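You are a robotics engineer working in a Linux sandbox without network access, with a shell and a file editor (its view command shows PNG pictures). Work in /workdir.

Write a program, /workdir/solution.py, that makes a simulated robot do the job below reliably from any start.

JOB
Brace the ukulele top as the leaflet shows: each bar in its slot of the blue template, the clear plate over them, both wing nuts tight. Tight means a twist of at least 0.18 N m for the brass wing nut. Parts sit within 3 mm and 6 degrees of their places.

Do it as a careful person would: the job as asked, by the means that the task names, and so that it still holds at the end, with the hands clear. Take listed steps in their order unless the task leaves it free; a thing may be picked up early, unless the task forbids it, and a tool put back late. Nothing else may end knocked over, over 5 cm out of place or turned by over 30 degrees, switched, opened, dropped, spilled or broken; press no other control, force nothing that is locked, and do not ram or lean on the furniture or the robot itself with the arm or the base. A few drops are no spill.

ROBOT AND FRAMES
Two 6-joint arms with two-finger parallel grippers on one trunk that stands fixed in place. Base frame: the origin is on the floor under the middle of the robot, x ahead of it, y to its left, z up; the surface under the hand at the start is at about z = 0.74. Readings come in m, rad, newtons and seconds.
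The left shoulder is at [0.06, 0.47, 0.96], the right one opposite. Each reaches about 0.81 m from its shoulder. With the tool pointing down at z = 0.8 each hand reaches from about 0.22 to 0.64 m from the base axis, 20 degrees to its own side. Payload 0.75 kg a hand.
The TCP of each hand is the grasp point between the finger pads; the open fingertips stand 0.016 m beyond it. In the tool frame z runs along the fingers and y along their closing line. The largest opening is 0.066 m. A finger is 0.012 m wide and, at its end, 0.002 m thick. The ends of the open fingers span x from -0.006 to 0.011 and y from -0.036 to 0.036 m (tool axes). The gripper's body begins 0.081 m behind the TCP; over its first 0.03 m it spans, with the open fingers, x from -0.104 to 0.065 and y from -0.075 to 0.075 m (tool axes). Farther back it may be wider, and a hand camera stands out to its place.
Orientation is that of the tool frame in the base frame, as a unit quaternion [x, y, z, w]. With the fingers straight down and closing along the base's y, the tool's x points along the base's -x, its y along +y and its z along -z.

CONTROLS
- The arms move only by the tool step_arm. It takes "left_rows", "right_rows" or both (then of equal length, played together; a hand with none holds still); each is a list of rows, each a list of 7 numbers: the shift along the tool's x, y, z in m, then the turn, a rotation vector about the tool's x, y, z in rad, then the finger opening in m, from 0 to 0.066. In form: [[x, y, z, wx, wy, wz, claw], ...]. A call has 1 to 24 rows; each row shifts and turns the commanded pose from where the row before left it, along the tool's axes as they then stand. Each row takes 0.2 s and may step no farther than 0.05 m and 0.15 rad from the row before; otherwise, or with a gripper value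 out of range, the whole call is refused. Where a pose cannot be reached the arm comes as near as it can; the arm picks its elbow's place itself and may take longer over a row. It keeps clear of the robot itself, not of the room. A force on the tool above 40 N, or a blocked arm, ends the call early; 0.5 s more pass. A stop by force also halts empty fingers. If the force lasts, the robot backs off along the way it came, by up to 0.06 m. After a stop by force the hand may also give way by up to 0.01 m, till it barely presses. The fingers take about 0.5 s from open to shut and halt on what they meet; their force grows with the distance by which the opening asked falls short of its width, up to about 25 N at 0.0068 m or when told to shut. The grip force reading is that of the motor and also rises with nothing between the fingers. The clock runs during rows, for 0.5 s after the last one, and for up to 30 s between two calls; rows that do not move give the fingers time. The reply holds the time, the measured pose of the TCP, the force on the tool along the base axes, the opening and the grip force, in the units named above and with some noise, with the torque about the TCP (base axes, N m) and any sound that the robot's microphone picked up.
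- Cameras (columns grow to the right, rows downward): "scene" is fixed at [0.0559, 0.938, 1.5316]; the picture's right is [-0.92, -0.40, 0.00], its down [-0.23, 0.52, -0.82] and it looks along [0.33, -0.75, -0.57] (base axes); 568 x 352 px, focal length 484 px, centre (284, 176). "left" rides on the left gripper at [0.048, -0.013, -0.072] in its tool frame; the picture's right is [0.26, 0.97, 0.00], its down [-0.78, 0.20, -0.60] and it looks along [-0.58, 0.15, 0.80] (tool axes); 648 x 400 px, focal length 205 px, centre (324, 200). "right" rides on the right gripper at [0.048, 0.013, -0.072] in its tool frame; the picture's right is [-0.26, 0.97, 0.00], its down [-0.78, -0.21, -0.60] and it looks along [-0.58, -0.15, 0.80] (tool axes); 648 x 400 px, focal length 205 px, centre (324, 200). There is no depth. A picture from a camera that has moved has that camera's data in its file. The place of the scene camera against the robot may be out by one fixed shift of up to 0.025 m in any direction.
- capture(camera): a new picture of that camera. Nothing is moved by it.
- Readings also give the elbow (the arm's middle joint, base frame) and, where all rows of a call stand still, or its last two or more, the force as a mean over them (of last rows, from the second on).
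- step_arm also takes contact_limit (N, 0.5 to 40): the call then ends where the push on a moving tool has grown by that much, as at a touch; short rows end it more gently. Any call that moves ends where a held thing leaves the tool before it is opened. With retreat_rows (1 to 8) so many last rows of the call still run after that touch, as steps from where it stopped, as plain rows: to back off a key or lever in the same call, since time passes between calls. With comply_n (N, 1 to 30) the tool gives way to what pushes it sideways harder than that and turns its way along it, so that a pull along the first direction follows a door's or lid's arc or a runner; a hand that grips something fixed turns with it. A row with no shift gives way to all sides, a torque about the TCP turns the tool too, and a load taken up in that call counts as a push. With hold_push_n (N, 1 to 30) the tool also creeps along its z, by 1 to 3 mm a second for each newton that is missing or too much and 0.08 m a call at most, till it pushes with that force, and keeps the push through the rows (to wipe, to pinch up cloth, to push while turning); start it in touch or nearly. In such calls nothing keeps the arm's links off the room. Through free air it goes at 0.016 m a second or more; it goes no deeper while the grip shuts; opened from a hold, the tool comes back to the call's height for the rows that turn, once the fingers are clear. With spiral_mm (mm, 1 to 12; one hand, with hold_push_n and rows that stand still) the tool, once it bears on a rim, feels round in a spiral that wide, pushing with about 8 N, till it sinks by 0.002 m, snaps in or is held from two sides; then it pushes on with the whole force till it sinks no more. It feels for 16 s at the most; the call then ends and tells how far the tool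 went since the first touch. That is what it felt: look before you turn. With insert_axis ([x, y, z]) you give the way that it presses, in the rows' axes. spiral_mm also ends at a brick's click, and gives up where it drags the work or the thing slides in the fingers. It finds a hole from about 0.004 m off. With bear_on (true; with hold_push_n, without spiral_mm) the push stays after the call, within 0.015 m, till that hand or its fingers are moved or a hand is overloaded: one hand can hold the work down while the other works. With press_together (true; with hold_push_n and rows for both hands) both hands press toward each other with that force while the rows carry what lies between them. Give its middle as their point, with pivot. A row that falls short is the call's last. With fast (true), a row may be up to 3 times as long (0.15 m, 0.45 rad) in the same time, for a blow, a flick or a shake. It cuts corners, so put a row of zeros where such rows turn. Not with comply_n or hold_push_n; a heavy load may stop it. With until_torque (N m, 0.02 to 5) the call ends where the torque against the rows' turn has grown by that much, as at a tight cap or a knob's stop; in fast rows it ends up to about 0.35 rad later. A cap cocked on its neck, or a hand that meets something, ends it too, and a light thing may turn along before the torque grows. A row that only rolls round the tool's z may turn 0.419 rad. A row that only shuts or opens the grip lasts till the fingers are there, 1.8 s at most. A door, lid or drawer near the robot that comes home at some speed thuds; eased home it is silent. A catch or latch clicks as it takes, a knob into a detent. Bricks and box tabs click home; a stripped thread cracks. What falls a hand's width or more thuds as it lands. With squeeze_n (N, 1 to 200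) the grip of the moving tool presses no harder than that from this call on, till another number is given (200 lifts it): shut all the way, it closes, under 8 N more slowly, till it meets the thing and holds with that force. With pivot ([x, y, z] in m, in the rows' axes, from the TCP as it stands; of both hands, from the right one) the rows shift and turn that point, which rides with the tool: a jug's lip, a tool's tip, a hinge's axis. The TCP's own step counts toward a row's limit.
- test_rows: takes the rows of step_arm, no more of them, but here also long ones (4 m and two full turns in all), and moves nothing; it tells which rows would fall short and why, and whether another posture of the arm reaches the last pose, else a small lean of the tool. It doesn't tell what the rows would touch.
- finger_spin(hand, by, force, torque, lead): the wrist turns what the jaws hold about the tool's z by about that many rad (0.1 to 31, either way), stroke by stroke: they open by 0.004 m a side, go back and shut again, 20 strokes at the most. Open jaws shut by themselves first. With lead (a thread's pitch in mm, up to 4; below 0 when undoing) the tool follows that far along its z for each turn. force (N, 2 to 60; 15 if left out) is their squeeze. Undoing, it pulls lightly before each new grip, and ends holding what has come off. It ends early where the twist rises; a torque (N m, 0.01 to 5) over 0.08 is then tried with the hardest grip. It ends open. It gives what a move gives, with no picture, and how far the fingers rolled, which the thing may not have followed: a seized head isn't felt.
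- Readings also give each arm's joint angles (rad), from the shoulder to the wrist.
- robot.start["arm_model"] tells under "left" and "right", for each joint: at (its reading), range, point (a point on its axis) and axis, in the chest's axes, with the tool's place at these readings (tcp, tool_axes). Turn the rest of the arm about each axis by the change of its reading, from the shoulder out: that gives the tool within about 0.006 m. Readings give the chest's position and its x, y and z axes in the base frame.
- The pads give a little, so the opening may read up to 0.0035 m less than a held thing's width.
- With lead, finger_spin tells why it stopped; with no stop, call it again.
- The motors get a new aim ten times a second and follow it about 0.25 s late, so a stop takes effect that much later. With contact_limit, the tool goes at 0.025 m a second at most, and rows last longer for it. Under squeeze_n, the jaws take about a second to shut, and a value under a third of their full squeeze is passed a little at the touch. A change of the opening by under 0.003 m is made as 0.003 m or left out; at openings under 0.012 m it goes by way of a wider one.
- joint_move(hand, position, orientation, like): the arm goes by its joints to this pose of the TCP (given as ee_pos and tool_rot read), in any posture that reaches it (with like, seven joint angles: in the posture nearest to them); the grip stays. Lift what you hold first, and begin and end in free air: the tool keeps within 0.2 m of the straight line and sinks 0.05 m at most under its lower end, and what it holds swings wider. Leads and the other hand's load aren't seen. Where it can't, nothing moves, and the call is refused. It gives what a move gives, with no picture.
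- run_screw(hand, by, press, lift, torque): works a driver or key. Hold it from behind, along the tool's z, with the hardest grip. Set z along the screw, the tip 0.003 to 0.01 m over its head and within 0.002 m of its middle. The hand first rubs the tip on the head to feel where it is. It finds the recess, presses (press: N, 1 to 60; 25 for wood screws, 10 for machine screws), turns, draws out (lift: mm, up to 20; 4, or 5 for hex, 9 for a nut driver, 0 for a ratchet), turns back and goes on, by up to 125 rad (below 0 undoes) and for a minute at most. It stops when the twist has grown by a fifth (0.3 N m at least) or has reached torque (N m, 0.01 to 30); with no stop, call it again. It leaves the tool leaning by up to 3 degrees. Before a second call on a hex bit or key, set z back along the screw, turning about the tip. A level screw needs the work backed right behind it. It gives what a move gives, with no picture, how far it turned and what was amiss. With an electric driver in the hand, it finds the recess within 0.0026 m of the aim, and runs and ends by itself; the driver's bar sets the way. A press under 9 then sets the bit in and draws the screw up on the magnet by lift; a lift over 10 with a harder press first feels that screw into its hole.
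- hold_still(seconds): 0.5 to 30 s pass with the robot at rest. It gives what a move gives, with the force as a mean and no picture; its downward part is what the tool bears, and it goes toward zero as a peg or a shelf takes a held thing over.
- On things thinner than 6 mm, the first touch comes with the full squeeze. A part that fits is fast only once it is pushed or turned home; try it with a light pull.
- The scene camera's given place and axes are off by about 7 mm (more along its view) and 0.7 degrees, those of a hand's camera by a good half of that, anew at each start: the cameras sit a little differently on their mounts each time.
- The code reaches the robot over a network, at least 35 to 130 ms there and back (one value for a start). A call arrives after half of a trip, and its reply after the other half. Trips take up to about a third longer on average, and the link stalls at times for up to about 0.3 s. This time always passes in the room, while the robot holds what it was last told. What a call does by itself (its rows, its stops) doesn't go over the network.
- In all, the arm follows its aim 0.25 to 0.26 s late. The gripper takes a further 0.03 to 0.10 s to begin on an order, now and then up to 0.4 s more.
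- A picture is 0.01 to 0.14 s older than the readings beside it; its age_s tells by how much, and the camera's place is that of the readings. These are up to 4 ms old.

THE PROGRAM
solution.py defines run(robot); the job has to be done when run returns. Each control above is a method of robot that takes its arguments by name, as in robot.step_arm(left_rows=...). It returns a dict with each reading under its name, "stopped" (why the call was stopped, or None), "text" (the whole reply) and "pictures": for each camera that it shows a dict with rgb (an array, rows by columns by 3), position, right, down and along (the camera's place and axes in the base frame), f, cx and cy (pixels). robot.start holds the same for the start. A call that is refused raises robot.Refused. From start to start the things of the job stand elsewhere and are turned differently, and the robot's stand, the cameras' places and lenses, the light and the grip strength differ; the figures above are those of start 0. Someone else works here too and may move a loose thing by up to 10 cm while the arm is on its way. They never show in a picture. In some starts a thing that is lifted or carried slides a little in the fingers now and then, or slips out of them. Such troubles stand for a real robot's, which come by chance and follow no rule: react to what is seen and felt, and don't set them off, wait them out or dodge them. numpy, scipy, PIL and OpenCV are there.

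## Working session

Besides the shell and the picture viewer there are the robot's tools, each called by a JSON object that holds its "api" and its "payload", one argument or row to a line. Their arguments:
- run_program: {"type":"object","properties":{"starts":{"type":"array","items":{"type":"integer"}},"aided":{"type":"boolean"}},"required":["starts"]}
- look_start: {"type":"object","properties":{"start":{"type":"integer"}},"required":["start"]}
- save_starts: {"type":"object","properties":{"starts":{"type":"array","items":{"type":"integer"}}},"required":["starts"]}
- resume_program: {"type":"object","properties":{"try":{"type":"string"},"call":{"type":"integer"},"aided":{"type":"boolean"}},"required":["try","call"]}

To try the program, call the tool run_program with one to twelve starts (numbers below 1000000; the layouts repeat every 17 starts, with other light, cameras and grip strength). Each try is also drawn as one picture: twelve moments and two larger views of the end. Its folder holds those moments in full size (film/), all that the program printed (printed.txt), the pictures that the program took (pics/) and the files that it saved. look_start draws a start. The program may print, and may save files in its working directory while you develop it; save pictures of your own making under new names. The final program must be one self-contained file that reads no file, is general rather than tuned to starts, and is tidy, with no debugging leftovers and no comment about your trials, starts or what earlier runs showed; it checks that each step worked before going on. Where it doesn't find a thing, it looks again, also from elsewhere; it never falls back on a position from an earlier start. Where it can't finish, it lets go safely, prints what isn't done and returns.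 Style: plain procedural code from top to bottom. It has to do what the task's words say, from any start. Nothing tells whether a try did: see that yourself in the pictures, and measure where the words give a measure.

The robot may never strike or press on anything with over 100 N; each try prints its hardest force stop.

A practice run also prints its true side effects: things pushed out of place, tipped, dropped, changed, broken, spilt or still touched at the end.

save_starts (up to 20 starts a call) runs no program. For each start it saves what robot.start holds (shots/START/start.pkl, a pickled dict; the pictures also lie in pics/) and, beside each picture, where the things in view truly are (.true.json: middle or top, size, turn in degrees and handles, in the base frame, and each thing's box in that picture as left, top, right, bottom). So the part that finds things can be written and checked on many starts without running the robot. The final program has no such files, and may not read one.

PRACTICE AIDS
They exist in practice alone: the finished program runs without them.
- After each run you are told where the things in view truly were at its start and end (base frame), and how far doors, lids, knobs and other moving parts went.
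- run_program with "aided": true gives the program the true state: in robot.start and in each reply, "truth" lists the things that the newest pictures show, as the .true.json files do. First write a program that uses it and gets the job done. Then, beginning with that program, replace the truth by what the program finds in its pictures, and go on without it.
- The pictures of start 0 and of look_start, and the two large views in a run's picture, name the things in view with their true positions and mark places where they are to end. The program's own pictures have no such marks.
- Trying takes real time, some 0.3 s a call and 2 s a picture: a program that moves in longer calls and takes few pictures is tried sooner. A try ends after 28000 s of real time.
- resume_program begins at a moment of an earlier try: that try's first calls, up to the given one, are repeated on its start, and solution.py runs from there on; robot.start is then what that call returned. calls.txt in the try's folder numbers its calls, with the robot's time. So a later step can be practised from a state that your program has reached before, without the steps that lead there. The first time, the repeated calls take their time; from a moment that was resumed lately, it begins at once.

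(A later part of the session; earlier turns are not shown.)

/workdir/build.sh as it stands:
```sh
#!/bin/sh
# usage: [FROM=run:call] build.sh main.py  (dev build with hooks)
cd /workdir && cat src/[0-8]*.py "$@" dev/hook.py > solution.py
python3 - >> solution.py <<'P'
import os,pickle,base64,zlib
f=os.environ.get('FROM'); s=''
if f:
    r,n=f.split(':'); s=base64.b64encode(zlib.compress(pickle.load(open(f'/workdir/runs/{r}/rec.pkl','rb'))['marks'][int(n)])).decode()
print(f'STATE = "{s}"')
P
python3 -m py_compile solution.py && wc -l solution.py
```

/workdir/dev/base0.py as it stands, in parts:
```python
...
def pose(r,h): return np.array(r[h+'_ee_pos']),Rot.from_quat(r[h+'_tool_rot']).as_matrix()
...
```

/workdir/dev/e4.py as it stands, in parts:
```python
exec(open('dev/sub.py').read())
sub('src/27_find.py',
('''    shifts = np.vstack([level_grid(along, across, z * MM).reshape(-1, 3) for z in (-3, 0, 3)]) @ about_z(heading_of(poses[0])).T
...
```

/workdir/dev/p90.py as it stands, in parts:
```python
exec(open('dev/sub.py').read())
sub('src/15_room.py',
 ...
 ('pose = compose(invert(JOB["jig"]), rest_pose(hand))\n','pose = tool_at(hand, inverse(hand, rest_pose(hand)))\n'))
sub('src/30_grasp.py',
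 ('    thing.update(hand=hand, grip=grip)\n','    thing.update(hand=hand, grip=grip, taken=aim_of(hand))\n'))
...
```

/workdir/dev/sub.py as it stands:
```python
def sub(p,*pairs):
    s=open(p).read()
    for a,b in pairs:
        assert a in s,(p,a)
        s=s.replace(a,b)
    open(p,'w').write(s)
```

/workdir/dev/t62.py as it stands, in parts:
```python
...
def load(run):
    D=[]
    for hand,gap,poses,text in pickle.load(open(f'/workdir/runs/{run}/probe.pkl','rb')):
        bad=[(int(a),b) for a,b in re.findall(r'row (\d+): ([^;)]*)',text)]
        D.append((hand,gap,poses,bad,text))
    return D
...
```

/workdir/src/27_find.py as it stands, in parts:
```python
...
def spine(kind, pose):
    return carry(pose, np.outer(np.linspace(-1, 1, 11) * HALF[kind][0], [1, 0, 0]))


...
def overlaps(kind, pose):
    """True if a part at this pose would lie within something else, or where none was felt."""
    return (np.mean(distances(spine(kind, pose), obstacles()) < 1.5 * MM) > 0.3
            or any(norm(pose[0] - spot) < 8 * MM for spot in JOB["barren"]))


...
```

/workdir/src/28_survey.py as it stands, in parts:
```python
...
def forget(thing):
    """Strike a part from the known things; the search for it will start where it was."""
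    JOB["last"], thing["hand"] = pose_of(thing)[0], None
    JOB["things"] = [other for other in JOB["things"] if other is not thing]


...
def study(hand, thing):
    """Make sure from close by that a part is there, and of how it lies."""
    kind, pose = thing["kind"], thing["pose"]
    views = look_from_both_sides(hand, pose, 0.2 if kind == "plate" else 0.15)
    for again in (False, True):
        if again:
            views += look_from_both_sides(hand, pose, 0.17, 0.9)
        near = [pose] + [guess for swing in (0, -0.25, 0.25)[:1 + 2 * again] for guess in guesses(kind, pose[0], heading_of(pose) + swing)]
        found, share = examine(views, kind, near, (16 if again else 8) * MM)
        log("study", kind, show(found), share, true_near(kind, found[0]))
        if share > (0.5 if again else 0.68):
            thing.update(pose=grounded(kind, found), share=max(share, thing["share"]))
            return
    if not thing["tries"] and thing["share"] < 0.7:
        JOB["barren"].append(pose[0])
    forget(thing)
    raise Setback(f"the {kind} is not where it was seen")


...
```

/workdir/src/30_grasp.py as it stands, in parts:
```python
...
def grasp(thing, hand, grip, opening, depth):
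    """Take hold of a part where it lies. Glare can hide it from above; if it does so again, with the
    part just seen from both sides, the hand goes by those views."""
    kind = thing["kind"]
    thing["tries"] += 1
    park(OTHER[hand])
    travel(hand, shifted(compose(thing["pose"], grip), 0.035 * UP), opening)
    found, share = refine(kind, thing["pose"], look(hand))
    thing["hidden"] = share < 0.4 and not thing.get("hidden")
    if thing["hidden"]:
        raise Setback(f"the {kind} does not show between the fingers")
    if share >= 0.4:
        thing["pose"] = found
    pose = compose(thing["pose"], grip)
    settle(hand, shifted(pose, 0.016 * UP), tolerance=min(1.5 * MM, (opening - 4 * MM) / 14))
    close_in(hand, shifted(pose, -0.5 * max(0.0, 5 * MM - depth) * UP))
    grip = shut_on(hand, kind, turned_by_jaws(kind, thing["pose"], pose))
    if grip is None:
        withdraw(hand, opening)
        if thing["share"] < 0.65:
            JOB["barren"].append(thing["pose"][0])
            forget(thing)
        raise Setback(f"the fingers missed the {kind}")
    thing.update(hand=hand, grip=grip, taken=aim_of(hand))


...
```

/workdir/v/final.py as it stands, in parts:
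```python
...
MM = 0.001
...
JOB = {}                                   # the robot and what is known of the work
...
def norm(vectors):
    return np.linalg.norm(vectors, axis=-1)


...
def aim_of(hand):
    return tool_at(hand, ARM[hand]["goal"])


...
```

View /workdir/v/m132.png

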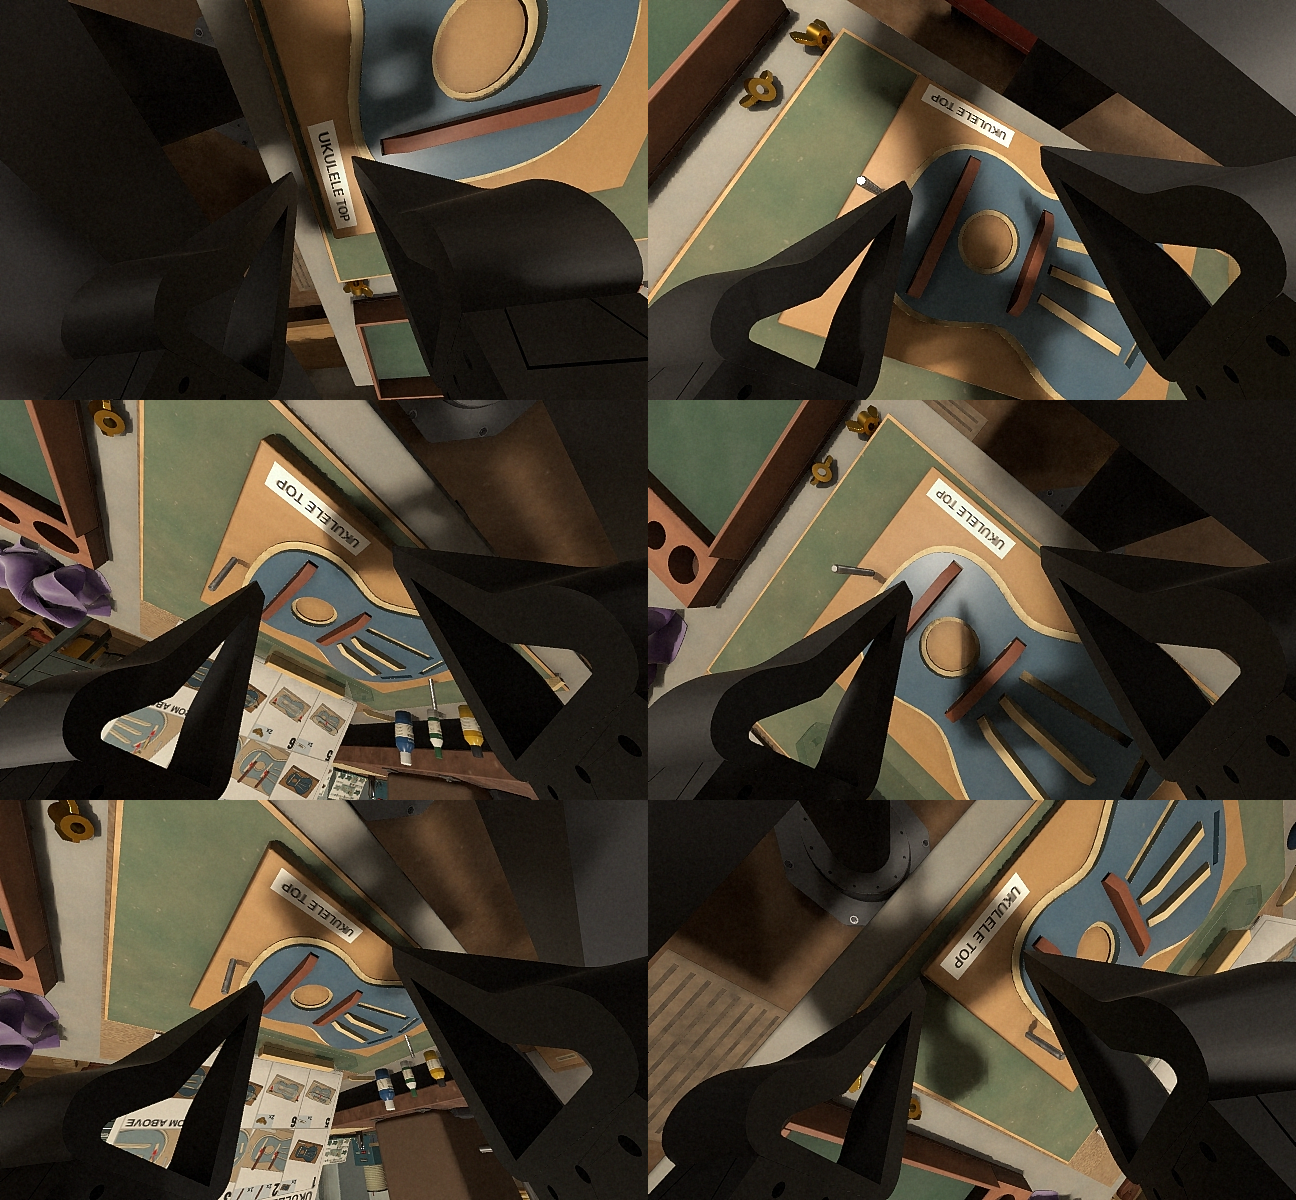

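```bash
cd /workdir; for s in 124 127 133; do echo == $s; grep -n -i "stop" runs/034_start$s/calls.txt | head; grep -c joint_move runs/034_start$s/calls.txt; grep joint_move runs/034_start$s/calls.txt | tr '\n' ';'; echo; done; head -5 runs/034_start133/calls.txt; cat runs/034_start133/pics/001_left.json | head -c 900
```

```text
== 124
9
4 7.7 s joint_move;6 12.1 s joint_move;298 613.1 s joint_move;802 1635.9 s joint_move;909 1747.9 s joint_move;938 1792.9 s joint_move;983 1847.4 s joint_move;1014 1895.6 s joint_move;1047 1942.6 s joint_move;
== 127
7
4 7.9 s joint_move;6 12.1 s joint_move;405 863.5 s joint_move;914 1777.2 s joint_move;951 1834.4 s joint_move;976 1880.0 s joint_move;1002 1923.8 s joint_move;
== 133
7
4 7.7 s joint_move;6 13.0 s joint_move;560 1157.8 s joint_move;789 1593.4 s joint_move;843 1666.9 s joint_move;871 1714.8 s joint_move;897 1760.4 s joint_move;
1 0.1 s capture
2 2.5 s capture
3 6.9 s step_arm
4 7.7 s joint_move
5 12.2 s step_arm
{"position": [0.3691, 0.3516, 1.1064], "right": [-0.2563, 0.9666, 0.0084], "down": [0.7825, 0.2024, 0.5888], "along": [0.5674, 0.1575, -0.8082], "f": 204.7, "cx": 324.0, "cy": 200.0, "age_s": 0.039}
```

```bash
cd /workdir; grep -h -B12 "STOPPED.*40 N" runs/03[0-3]_start*/log.txt | cut -c1-220 | head -90; grep -c "STOPPED.*40 N" runs/02[5-9]_start*/log.txt runs/03[0-3]_start*/log.txt | grep -v ":0"
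```

```text
[407 852s]   down 3.0 [-0.23  1.54 -0.15] [-2.6  2.8  3.2] 0.749
[408 853s]   down 1.5 [0.67 1.12 0.91] [0.9 0.  2.6] 0.952
[409 854s]   down 0.0 [0.81 1.02 2.31] [-1.8  1.   5.8] 2.219
[410 855s]   down -1.5 [0.96 0.9  3.8 ] [-4.   3.   6.2] 2.816
[411 856s] MARK pressed
[412 859s]   dragged (139.2,195.3,34.4 y149.1 p-29.3 r-179.8) [ 8.5 -6.9  1.2]
[418 868s] study plate (157.4,59.1,25.9 y93.6 p0.0 r1.1) 0.894 None
[418 868s] plan plate 4.898 left (32.0,1.1,9.2 y167.7 p40.5 r-161.5) 39.761 9.982
[421 876s] refine plate (157.6,60.3,22.8 y93.2 p-2.1 r1.1) 0.497 [ 0.21  1.25 -3.13] None
[427 885s] gap plate 22.2 [-1.55  0.22 -1.99] [-7.3  2.9  6.5]
[429 888s] grip plate 0.766 [  0.5    0.07   0.14  -6.29 -24.42   6.4 ] (155.7,63.9,42.8 y92.7 p0.7 r-11.9) None
[429 888s] held plate 1.355
[430 889s] STOPPED step_arm stopped in row 6 (left hand): the force on the tool passed its limit at 40 N (the readings are from after the stop); the commanded pose is now the measured one
runs/033_start120/log.txt:1
```

```bash
cd /workdir; python3 - <<'E'
import cv2,glob,numpy as np,json
rows=[]
for s,c in ((124,298),(127,405),(133,560)):
    L=open(f'runs/034_start{s}/calls.txt').read().splitlines()
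    print(s,len(L)); print('; '.join(L[c-24:c+3]))
    fs=sorted(glob.glob(f'runs/034_start{s}/pics/*_*t.png'),key=lambda f:int(f.split('/')[-1].split('_')[0]))
    n=lambda f:int(f.split('/')[-1].split('_')[0])
    pick=[f for f in fs if n(f)<c][-2:]+[f for f in fs if n(f)>c][:1]
    print(pick,[json.load(open(f[:-3]+'json'))['position'] for f in pick])
    rows.append(np.hstack([cv2.imread(f) for f in pick]))
cv2.imwrite('v/stops.png',np.vstack(rows))
E
```

```text
124 1054
275 566.7 s step_arm; 276 569.3 s step_arm; 277 570.2 s step_arm; 278 572.0 s step_arm; 279 575.8 s step_arm; 280 575.9 s capture; 281 579.5 s step_arm; 282 579.5 s capture; 283 584.4 s step_arm; 284 584.5 s capture; 285 588.5 s step_arm; 286 588.5 s capture; 287 593.7 s step_arm; 288 597.6 s step_arm; 289 597.7 s capture; 290 599.7 s step_arm; 291 601.5 s step_arm; 292 602.4 s step_arm; 293 603.2 s step_arm; 294 604.2 s step_arm; 295 606.0 s step_arm; 296 611.4 s step_arm; 297 612.4 s step_arm; 298 613.1 s joint_move; 299 618.2 s step_arm; 300 618.2 s capture; 301 622.3 s step_arm
['runs/034_start124/pics/293_left.png', 'runs/034_start124/pics/296_left.png', 'runs/034_start124/pics/304_left.png'] [[0.2086, -0.0235, 0.8648], [0.2785, 0.0361, 0.8597], [0.2753, 0.0354, 0.863]]
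127 1007
382 813.6 s step_arm; 383 813.7 s capture; 384 816.7 s step_arm; 385 816.8 s capture; 386 821.1 s step_arm; 387 821.2 s capture; 388 825.9 s step_arm; 389 826.0 s capture; 390 827.2 s step_arm; 391 828.9 s step_arm; 392 831.5 s step_arm; 393 831.5 s capture; 394 834.5 s step_arm; 395 834.5 s capture; 396 848.1 s step_arm; 397 850.7 s step_arm; 398 850.8 s capture; 399 852.9 s step_arm; 400 854.6 s step_arm; 401 855.5 s step_arm; 402 856.7 s step_arm; 403 858.5 s step_arm; 404 862.7 s step_arm; 405 863.5 s joint_move; 406 868.7 s step_arm; 407 868.8 s capture; 408 872.4 s step_arm
['runs/034_start127/pics/400_left.png', 'runs/034_start127/pics/404_left.png', 'runs/034_start127/pics/410_left.png'] [[0.3391, 0.0152, 0.9193], [0.4315, 0.05, 0.9013], [0.4302, 0.0511, 0.9044]]
133 904
537 1102.7 s step_arm; 538 1104.2 s step_arm; 539 1106.2 s step_arm; 540 1108.0 s step_arm; 541 1112.7 s step_arm; 542 1112.8 s capture; 543 1116.6 s step_arm; 544 1116.7 s capture; 545 1120.8 s step_arm; 546 1121.8 s step_arm; 547 1127.3 s step_arm; 548 1132.6 s step_arm; 549 1132.6 s capture; 550 1134.7 s step_arm; 551 1136.9 s step_arm; 552 1139.0 s step_arm; 553 1141.0 s step_arm; 554 1142.8 s step_arm; 555 1143.6 s step_arm; 556 1144.6 s step_arm; 557 1146.4 s step_arm; 558 1151.9 s step_arm; 559 1156.9 s step_arm; 560 1157.8 s joint_move; 561 1163.1 s step_arm; 562 1163.2 s capture; 563 1166.9 s step_arm
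['runs/034_start133/pics/550_right.png', 'runs/034_start133/pics/553_right.png', 'runs/034_start133/pics/563_right.png'] [[0.5451, -0.1338, 0.876], [0.5327, -0.1682, 0.8363], [0.532, -0.1656, 0.8419]]
```

View /workdir/v/stops.png

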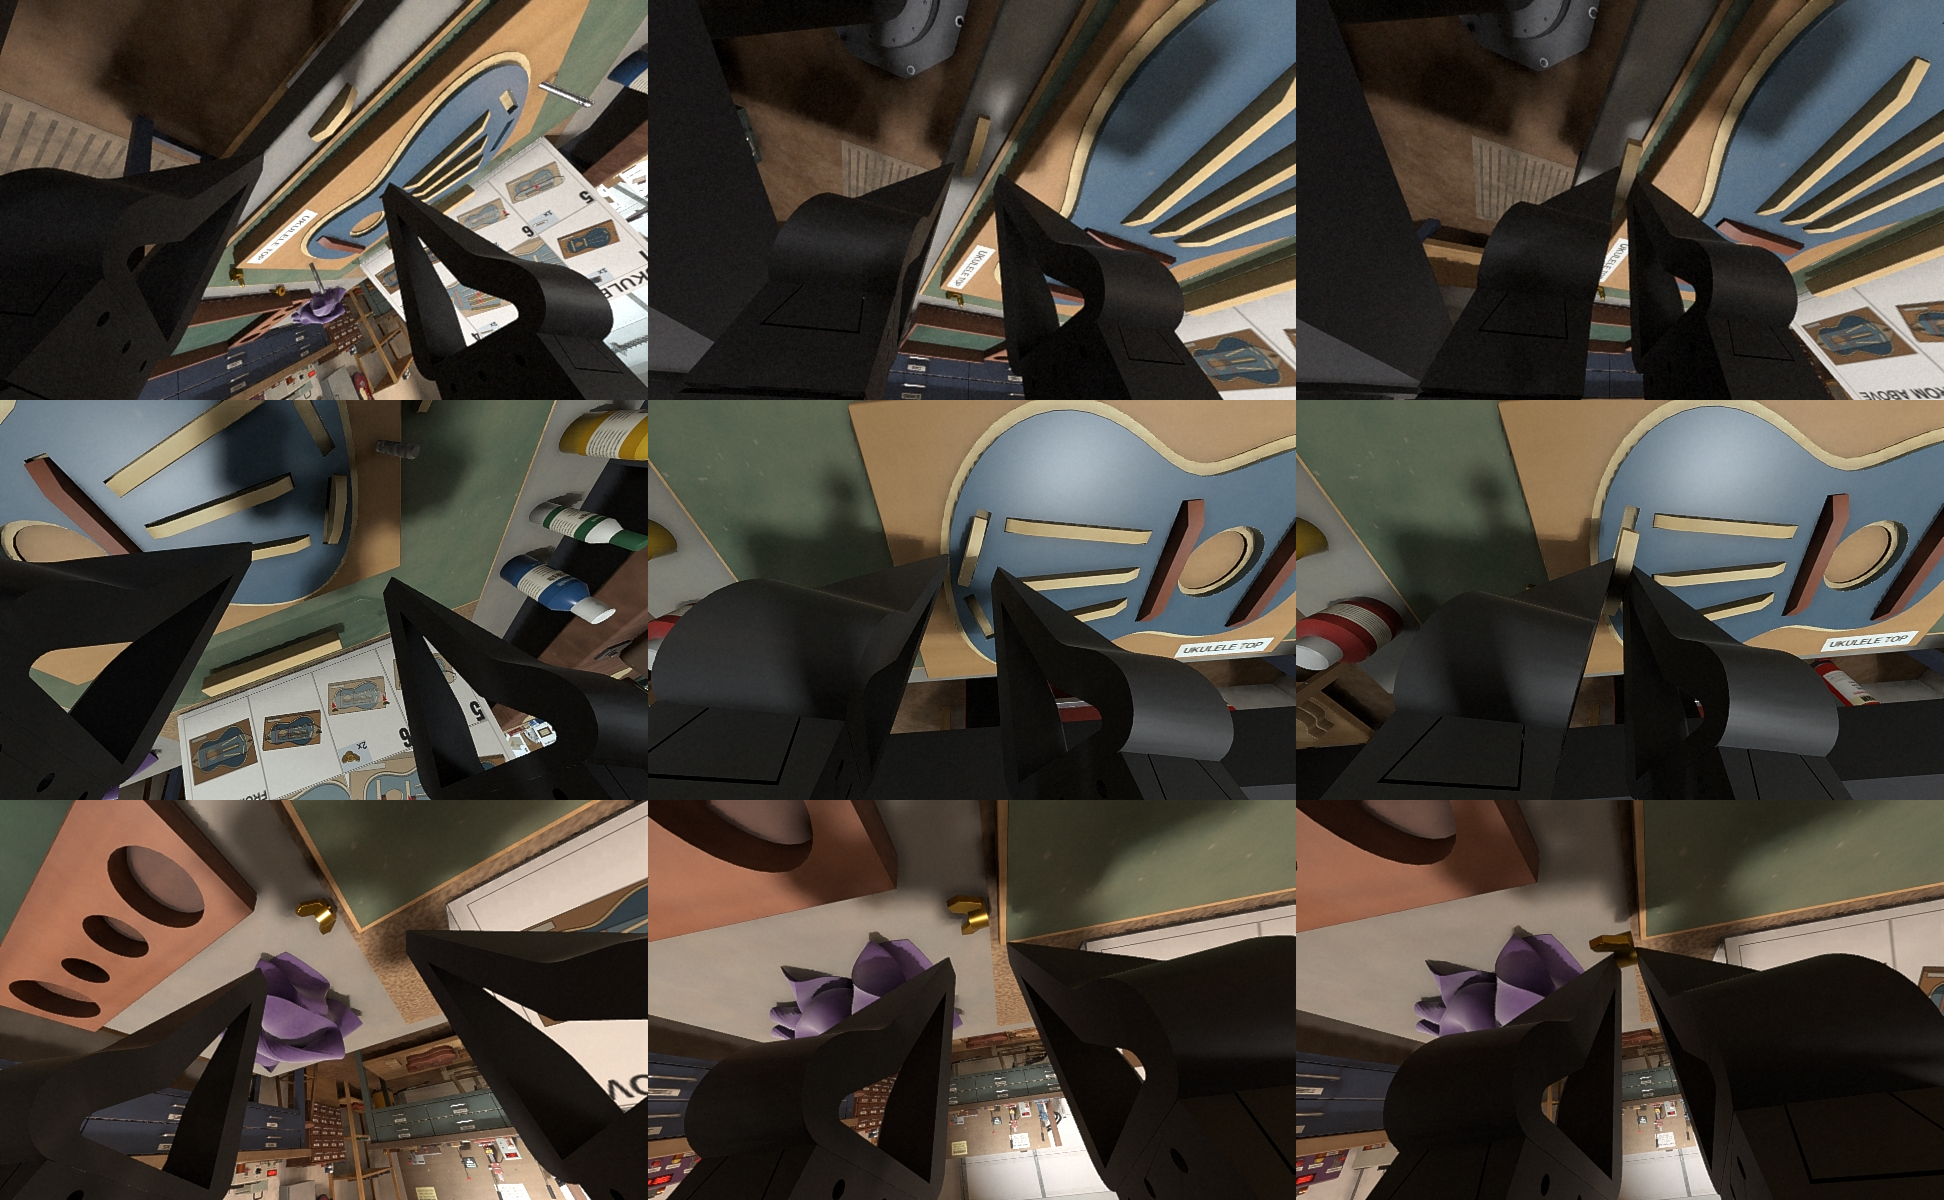

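```bash
cd /workdir; python3 - <<'E'
import cv2,glob,numpy as np,json
rows=[]
for s,c in ((124,298),(127,405),(133,560)):
    L=[l.split() for l in open(f'runs/034_start{s}/calls.txt').read().splitlines()]
    caps=[int(l[0]) for l in L if l[-1]=='capture']
    n=lambda f:int(f.split('/')[-1].split('_')[0])
    fs=[f for f in sorted(glob.glob(f'runs/034_start{s}/pics/*_*t.png'),key=n) if n(f)>0]
    print(len(caps),len(fs))
    k=sum(x<c for x in caps)
    pick=fs[k-2:k+1]
    print(caps[k-2:k+1],pick,[json.load(open(f[:-3]+'json'))['position'] for f in pick])
    rows.append(np.hstack([cv2.imread(f) for f in pick]))
cv2.imwrite('v/stops.png',np.vstack(rows))
E
```

```text
188 188
[286, 289, 300] ['runs/034_start124/pics/326_left.png', 'runs/034_start124/pics/329_left.png', 'runs/034_start124/pics/340_left.png'] [[0.2479, 0.3172, 0.8741], [0.3122, 0.3463, 0.87], [0.3772, 0.2769, 0.8852]]
202 202
[395, 398, 407] ['runs/034_start127/pics/442_left.png', 'runs/034_start127/pics/445_left.png', 'runs/034_start127/pics/455_left.png'] [[0.3391, 0.0154, 0.9188], [0.3284, 0.0527, 0.8907], [0.4071, 0.1171, 0.9095]]
171 171
[544, 549, 562] ['runs/034_start133/pics/596_right.png', 'runs/034_start133/pics/602_left.png', 'runs/034_start133/pics/615_right.png'] [[0.2703, -0.1602, 0.8876], [0.3625, -0.1026, 0.8841], [0.3504, -0.0745, 0.9069]]
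```

View /workdir/v/stops.png

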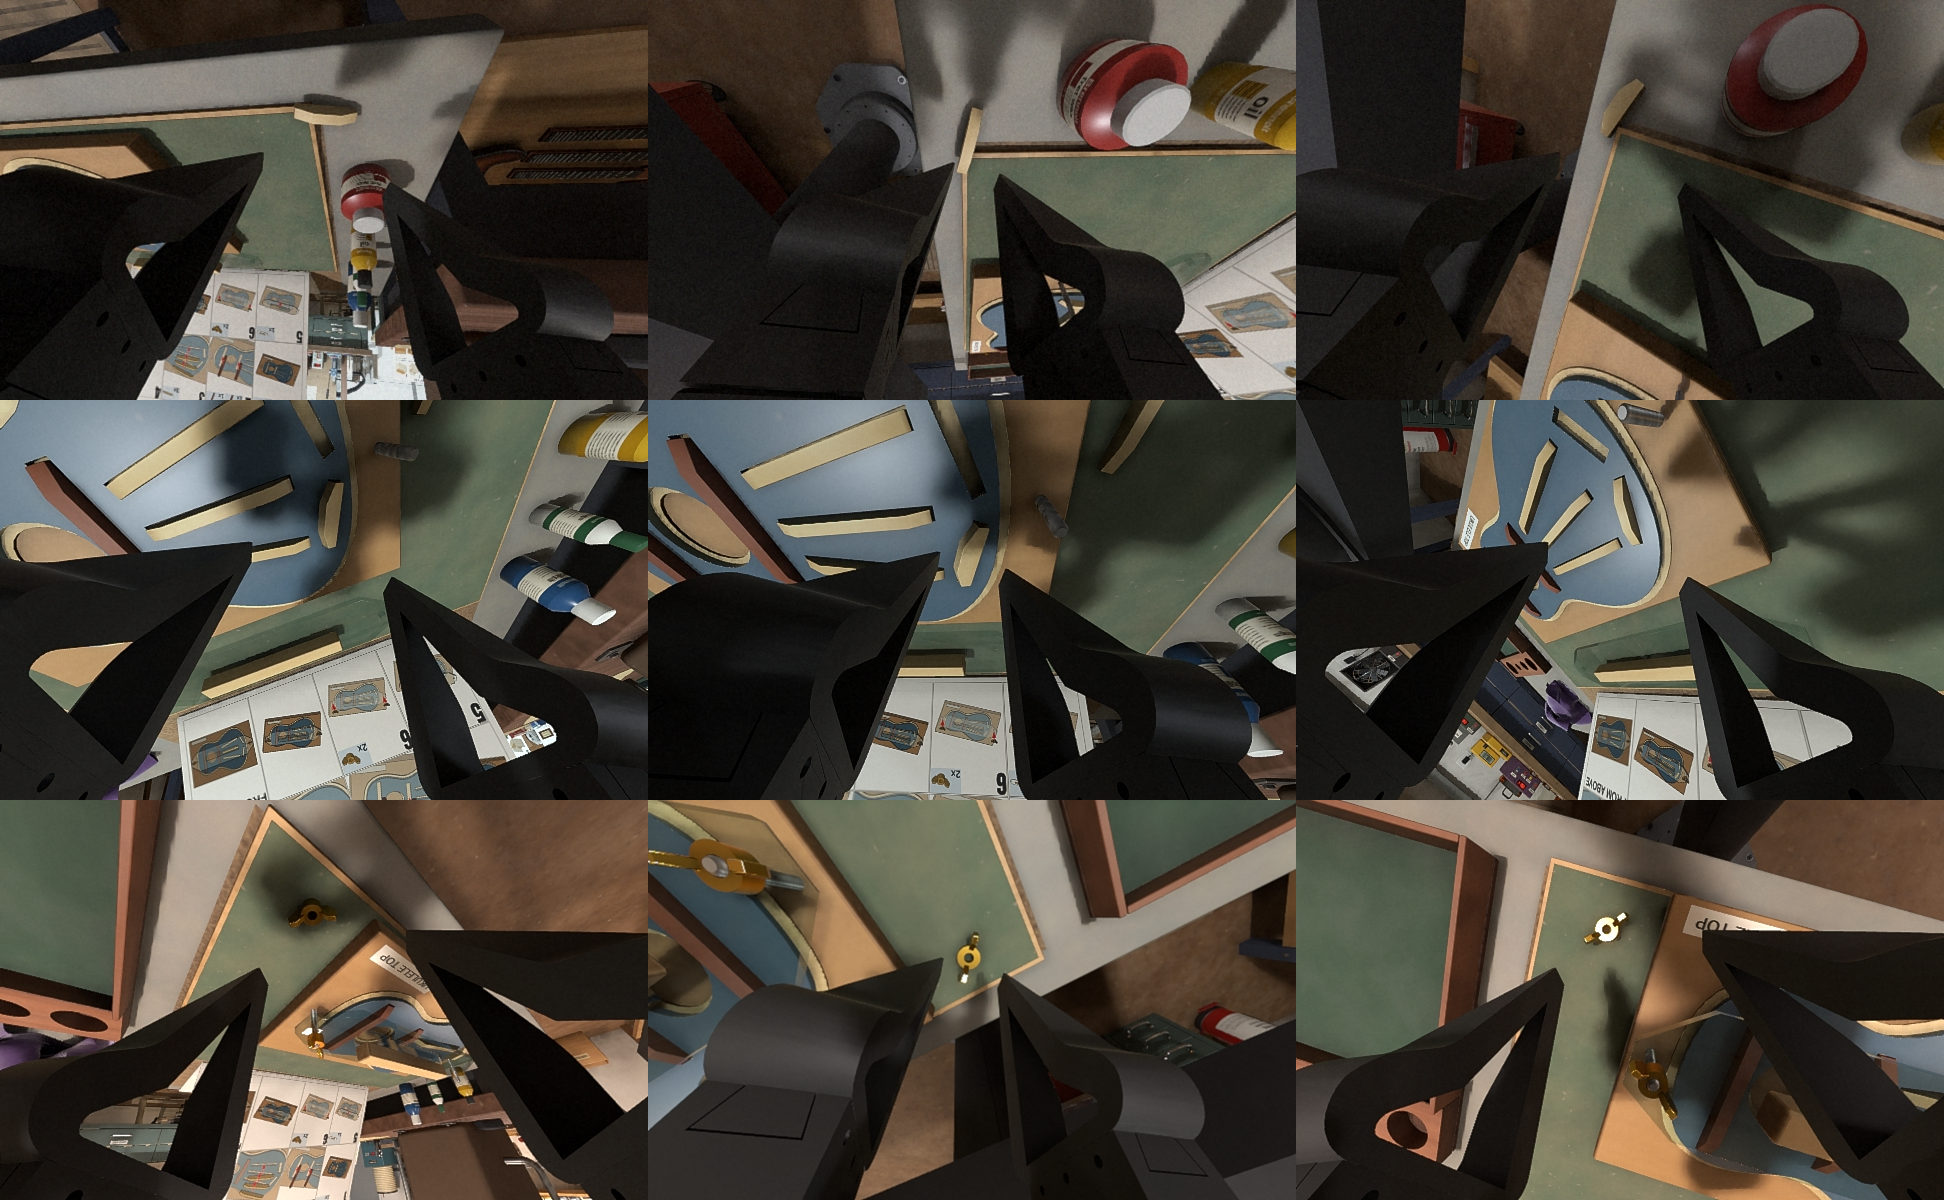

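```bash
cd /workdir; cat > dev/p91.py <<'E'
exec(open('dev/sub.py').read())
sub('src/27_find.py',
 ('''or any(norm(pose[0] - spot) < 8 * MM for spot in JOB["barren"]))''',
  '''or any(norm((spine(kind, pose) if kind == sought else pose[0]) - spot).min() < 8 * MM for sought, spot in JOB["barren"]))'''))
sub('src/28_survey.py',
 ('JOB["barren"].append(pose[0])','JOB["barren"].append((kind, pose[0]))'))
sub('src/30_grasp.py',
 ('''        if thing["share"] < 0.65:
            JOB["barren"].append(thing["pose"][0])
            forget(thing)
''','''        if thing["share"] < 0.65 or share < 0.4 or thing.get("missed"):
            JOB["barren"].append((kind, thing["pose"][0]))
            forget(thing)
        thing["missed"] = True
'''),
 ('grip=grip, taken=aim_of(hand))','grip=grip, taken=aim_of(hand), missed=False)'),
 ('''part just seen from both sides, the hand goes by those views."""''','''part just seen from both sides, the hand goes by those views. What is in doubt or was missed
    before is struck off if the fingers find nothing."""'''))
E
python3 dev/p91.py; grep -n barren src/*; ./build.sh
```

```text
src/27_find.py:169:            or any(norm((spine(kind, pose) if kind == sought else pose[0]) - spot).min() < 8 * MM for sought, spot in JOB["barren"]))
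src/28_survey.py:90:        JOB["barren"] = []
src/28_survey.py:109:        JOB["barren"].append((kind, pose[0]))
src/28_survey.py:118:    JOB.update(robot=robot, jig=(np.array([0.4, 0.0, 0.74]), np.eye(3)), place=HERE, filled=[], things=[], barren=[], aside=[],
src/30_grasp.py:174:            JOB["barren"].append((kind, thing["pose"][0]))
2386 solution.py
```

{"api": "run_program", "payload": {
  "starts": [132,133]
}}

```text
start 132: the program ran to its end; ended at 2597 s after 1273 calls; force stops 0; side effects: none; picture: runs/035_start132/film.png
truly, at the start (base frame, m): long cross bar middle [0.568, 0.223, 0.753], turned -90.0 degrees; short cross bar middle [0.457, 0.232, 0.753], turned 86.0 degrees; long brace middle [0.617, 0.313, 0.746], turned -67.0 degrees; long brace middle [0.416, 0.206, 0.753], turned 92.0 degrees; long brace middle [0.388, 0.223, 0.753], turned -90.0 degrees; short brace middle [0.321, 0.265, 0.753], turned 121.0 degrees; short brace middle [0.27, 0.239, 0.753], turned 14.0 degrees; clear clamping plate middle [0.538, -0.015, 0.76], turned -90.0 degrees; brass wing nut middle [0.335, -0.275, 0.746], turned 0.0 degrees; brass wing nut middle [0.273, -0.267, 0.747], turned -1.0 degrees; bracing jig middle [0.363, -0.015, 0.777], turned -90.0 degrees; black foam pad middle [0.474, 0.571, 0.851]; fretboard oil bottle middle [0.408, 0.325, 0.78], turned -90.0 degrees; string cleaner bottle middle [0.478, 0.325, 0.782], turned -90.0 degrees; green job board middle [0.423, 0.015, 0.743], turned -90.0 degrees; fret wax bottle middle [0.333, 0.325, 0.766], turned -90.0 degrees
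truly, at the end (base frame, m): long cross bar middle [0.366, -0.105, 0.776], turned -180.0 degrees; short cross bar middle [0.365, -0.032, 0.776], turned 0.0 degrees; long brace middle [0.333, 0.028, 0.776], turned 100.0 degrees; long brace middle [0.364, 0.03, 0.776], turned 91.0 degrees; long brace middle [0.395, 0.029, 0.776], turned 81.0 degrees; short brace middle [0.391, 0.092, 0.776], turned 160.0 degrees; short brace middle [0.337, 0.092, 0.776], turned -159.0 degrees; clear clamping plate middle [0.365, -0.013, 0.795], turned -89.0 degrees; brass wing nut middle [0.366, -0.159, 0.799], turned -6.0 degrees; brass wing nut middle [0.364, 0.133, 0.798], turned -65.0 degrees; fret wax bottle middle [0.333, 0.325, 0.766], turned -90.0 degrees; black foam pad middle [0.474, 0.571, 0.851]; fretboard oil bottle middle [0.408, 0.325, 0.78], turned -90.0 degrees; wooden care kit middle [0.398, -0.4, 0.755], turned -90.0 degrees; guitar polish bottle middle [0.553, 0.325, 0.79], turned -90.0 degrees
long brace in slot 5: the fingers missed the long brace
long brace in slot 5: the long brace does not show between the fingers
long brace in slot 5: the fingers missed the long brace
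left wing nut on its stud: the wing nut is not on its stud
left wing nut on its stud: the wing nut does not go over the stud
left wing nut on its stud: the wing nut does not go over the stud
Done: the top is braced and both wing nuts are tight.

start 133: the program ran to its end; ended at 1700 s after 939 calls; force stops 1, the hardest at 40 N; side effects: none; picture: runs/035_start133/film.png
truly, at the start (base frame, m): long cross bar middle [0.618, 0.323, 0.753], turned -90.0 degrees; short cross bar middle [0.573, 0.323, 0.753], turned -90.0 degrees; long brace middle [0.528, 0.323, 0.753], turned -90.0 degrees; long brace middle [0.483, 0.323, 0.753], turned -90.0 degrees; long brace middle [0.438, 0.323, 0.753], turned -90.0 degrees; short brace middle [0.393, 0.364, 0.753], turned 166.0 degrees; short brace middle [0.297, 0.364, 0.751], turned -161.0 degrees; clear clamping plate middle [0.588, 0.085, 0.76], turned -90.0 degrees; brass wing nut middle [0.614, -0.17, 0.747], turned -174.0 degrees; brass wing nut middle [0.336, -0.15, 0.755], turned -21.0 degrees; bracing jig middle [0.413, 0.085, 0.777], turned -90.0 degrees; fretboard oil bottle middle [0.458, 0.425, 0.78], turned -90.0 degrees; green job board middle [0.473, 0.115, 0.743], turned -90.0 degrees; fret wax bottle middle [0.383, 0.425, 0.766], turned -90.0 degrees; string cleaner bottle middle [0.528, 0.425, 0.782], turned -90.0 degrees; guitar polish bottle middle [0.603, 0.425, 0.79], turned -90.0 degrees
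truly, at the end (base frame, m): long cross bar middle [0.411, -0.005, 0.776], turned 0.0 degrees; short cross bar middle [0.412, 0.069, 0.776], turned 0.0 degrees; long brace middle [0.414, 0.131, 0.776], turned 89.0 degrees; long brace middle [0.382, 0.13, 0.776], turned -80.0 degrees; long brace middle [0.444, 0.129, 0.776], turned 79.0 degrees; short brace middle [0.387, 0.192, 0.776], turned -161.0 degrees; short brace middle [0.441, 0.192, 0.776], turned 159.0 degrees; clear clamping plate middle [0.412, 0.087, 0.795], turned -91.0 degrees; brass wing nut middle [0.415, 0.233, 0.799], turned 36.0 degrees; brass wing nut middle [0.411, -0.059, 0.799], turned -70.0 degrees; fret wax bottle middle [0.383, 0.425, 0.766], turned -90.0 degrees; fretboard oil bottle middle [0.458, 0.425, 0.78], turned -90.0 degrees; string cleaner bottle middle [0.528, 0.425, 0.782], turned -90.0 degrees; wooden care kit middle [0.448, -0.3, 0.755], turned -90.0 degrees; black foam pad middle [0.524, 0.671, 0.851]; guitar polish bottle middle [0.603, 0.425, 0.79], turned -90.0 degrees
long brace in slot 5: the left arm stopped: stopped in row 1 (left hand): the force on the tool passed its limit at 40 N (the readings are from after the stop); the commanded pose is now the measured one
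Done: the top is braced and both wing nuts are tight.
```

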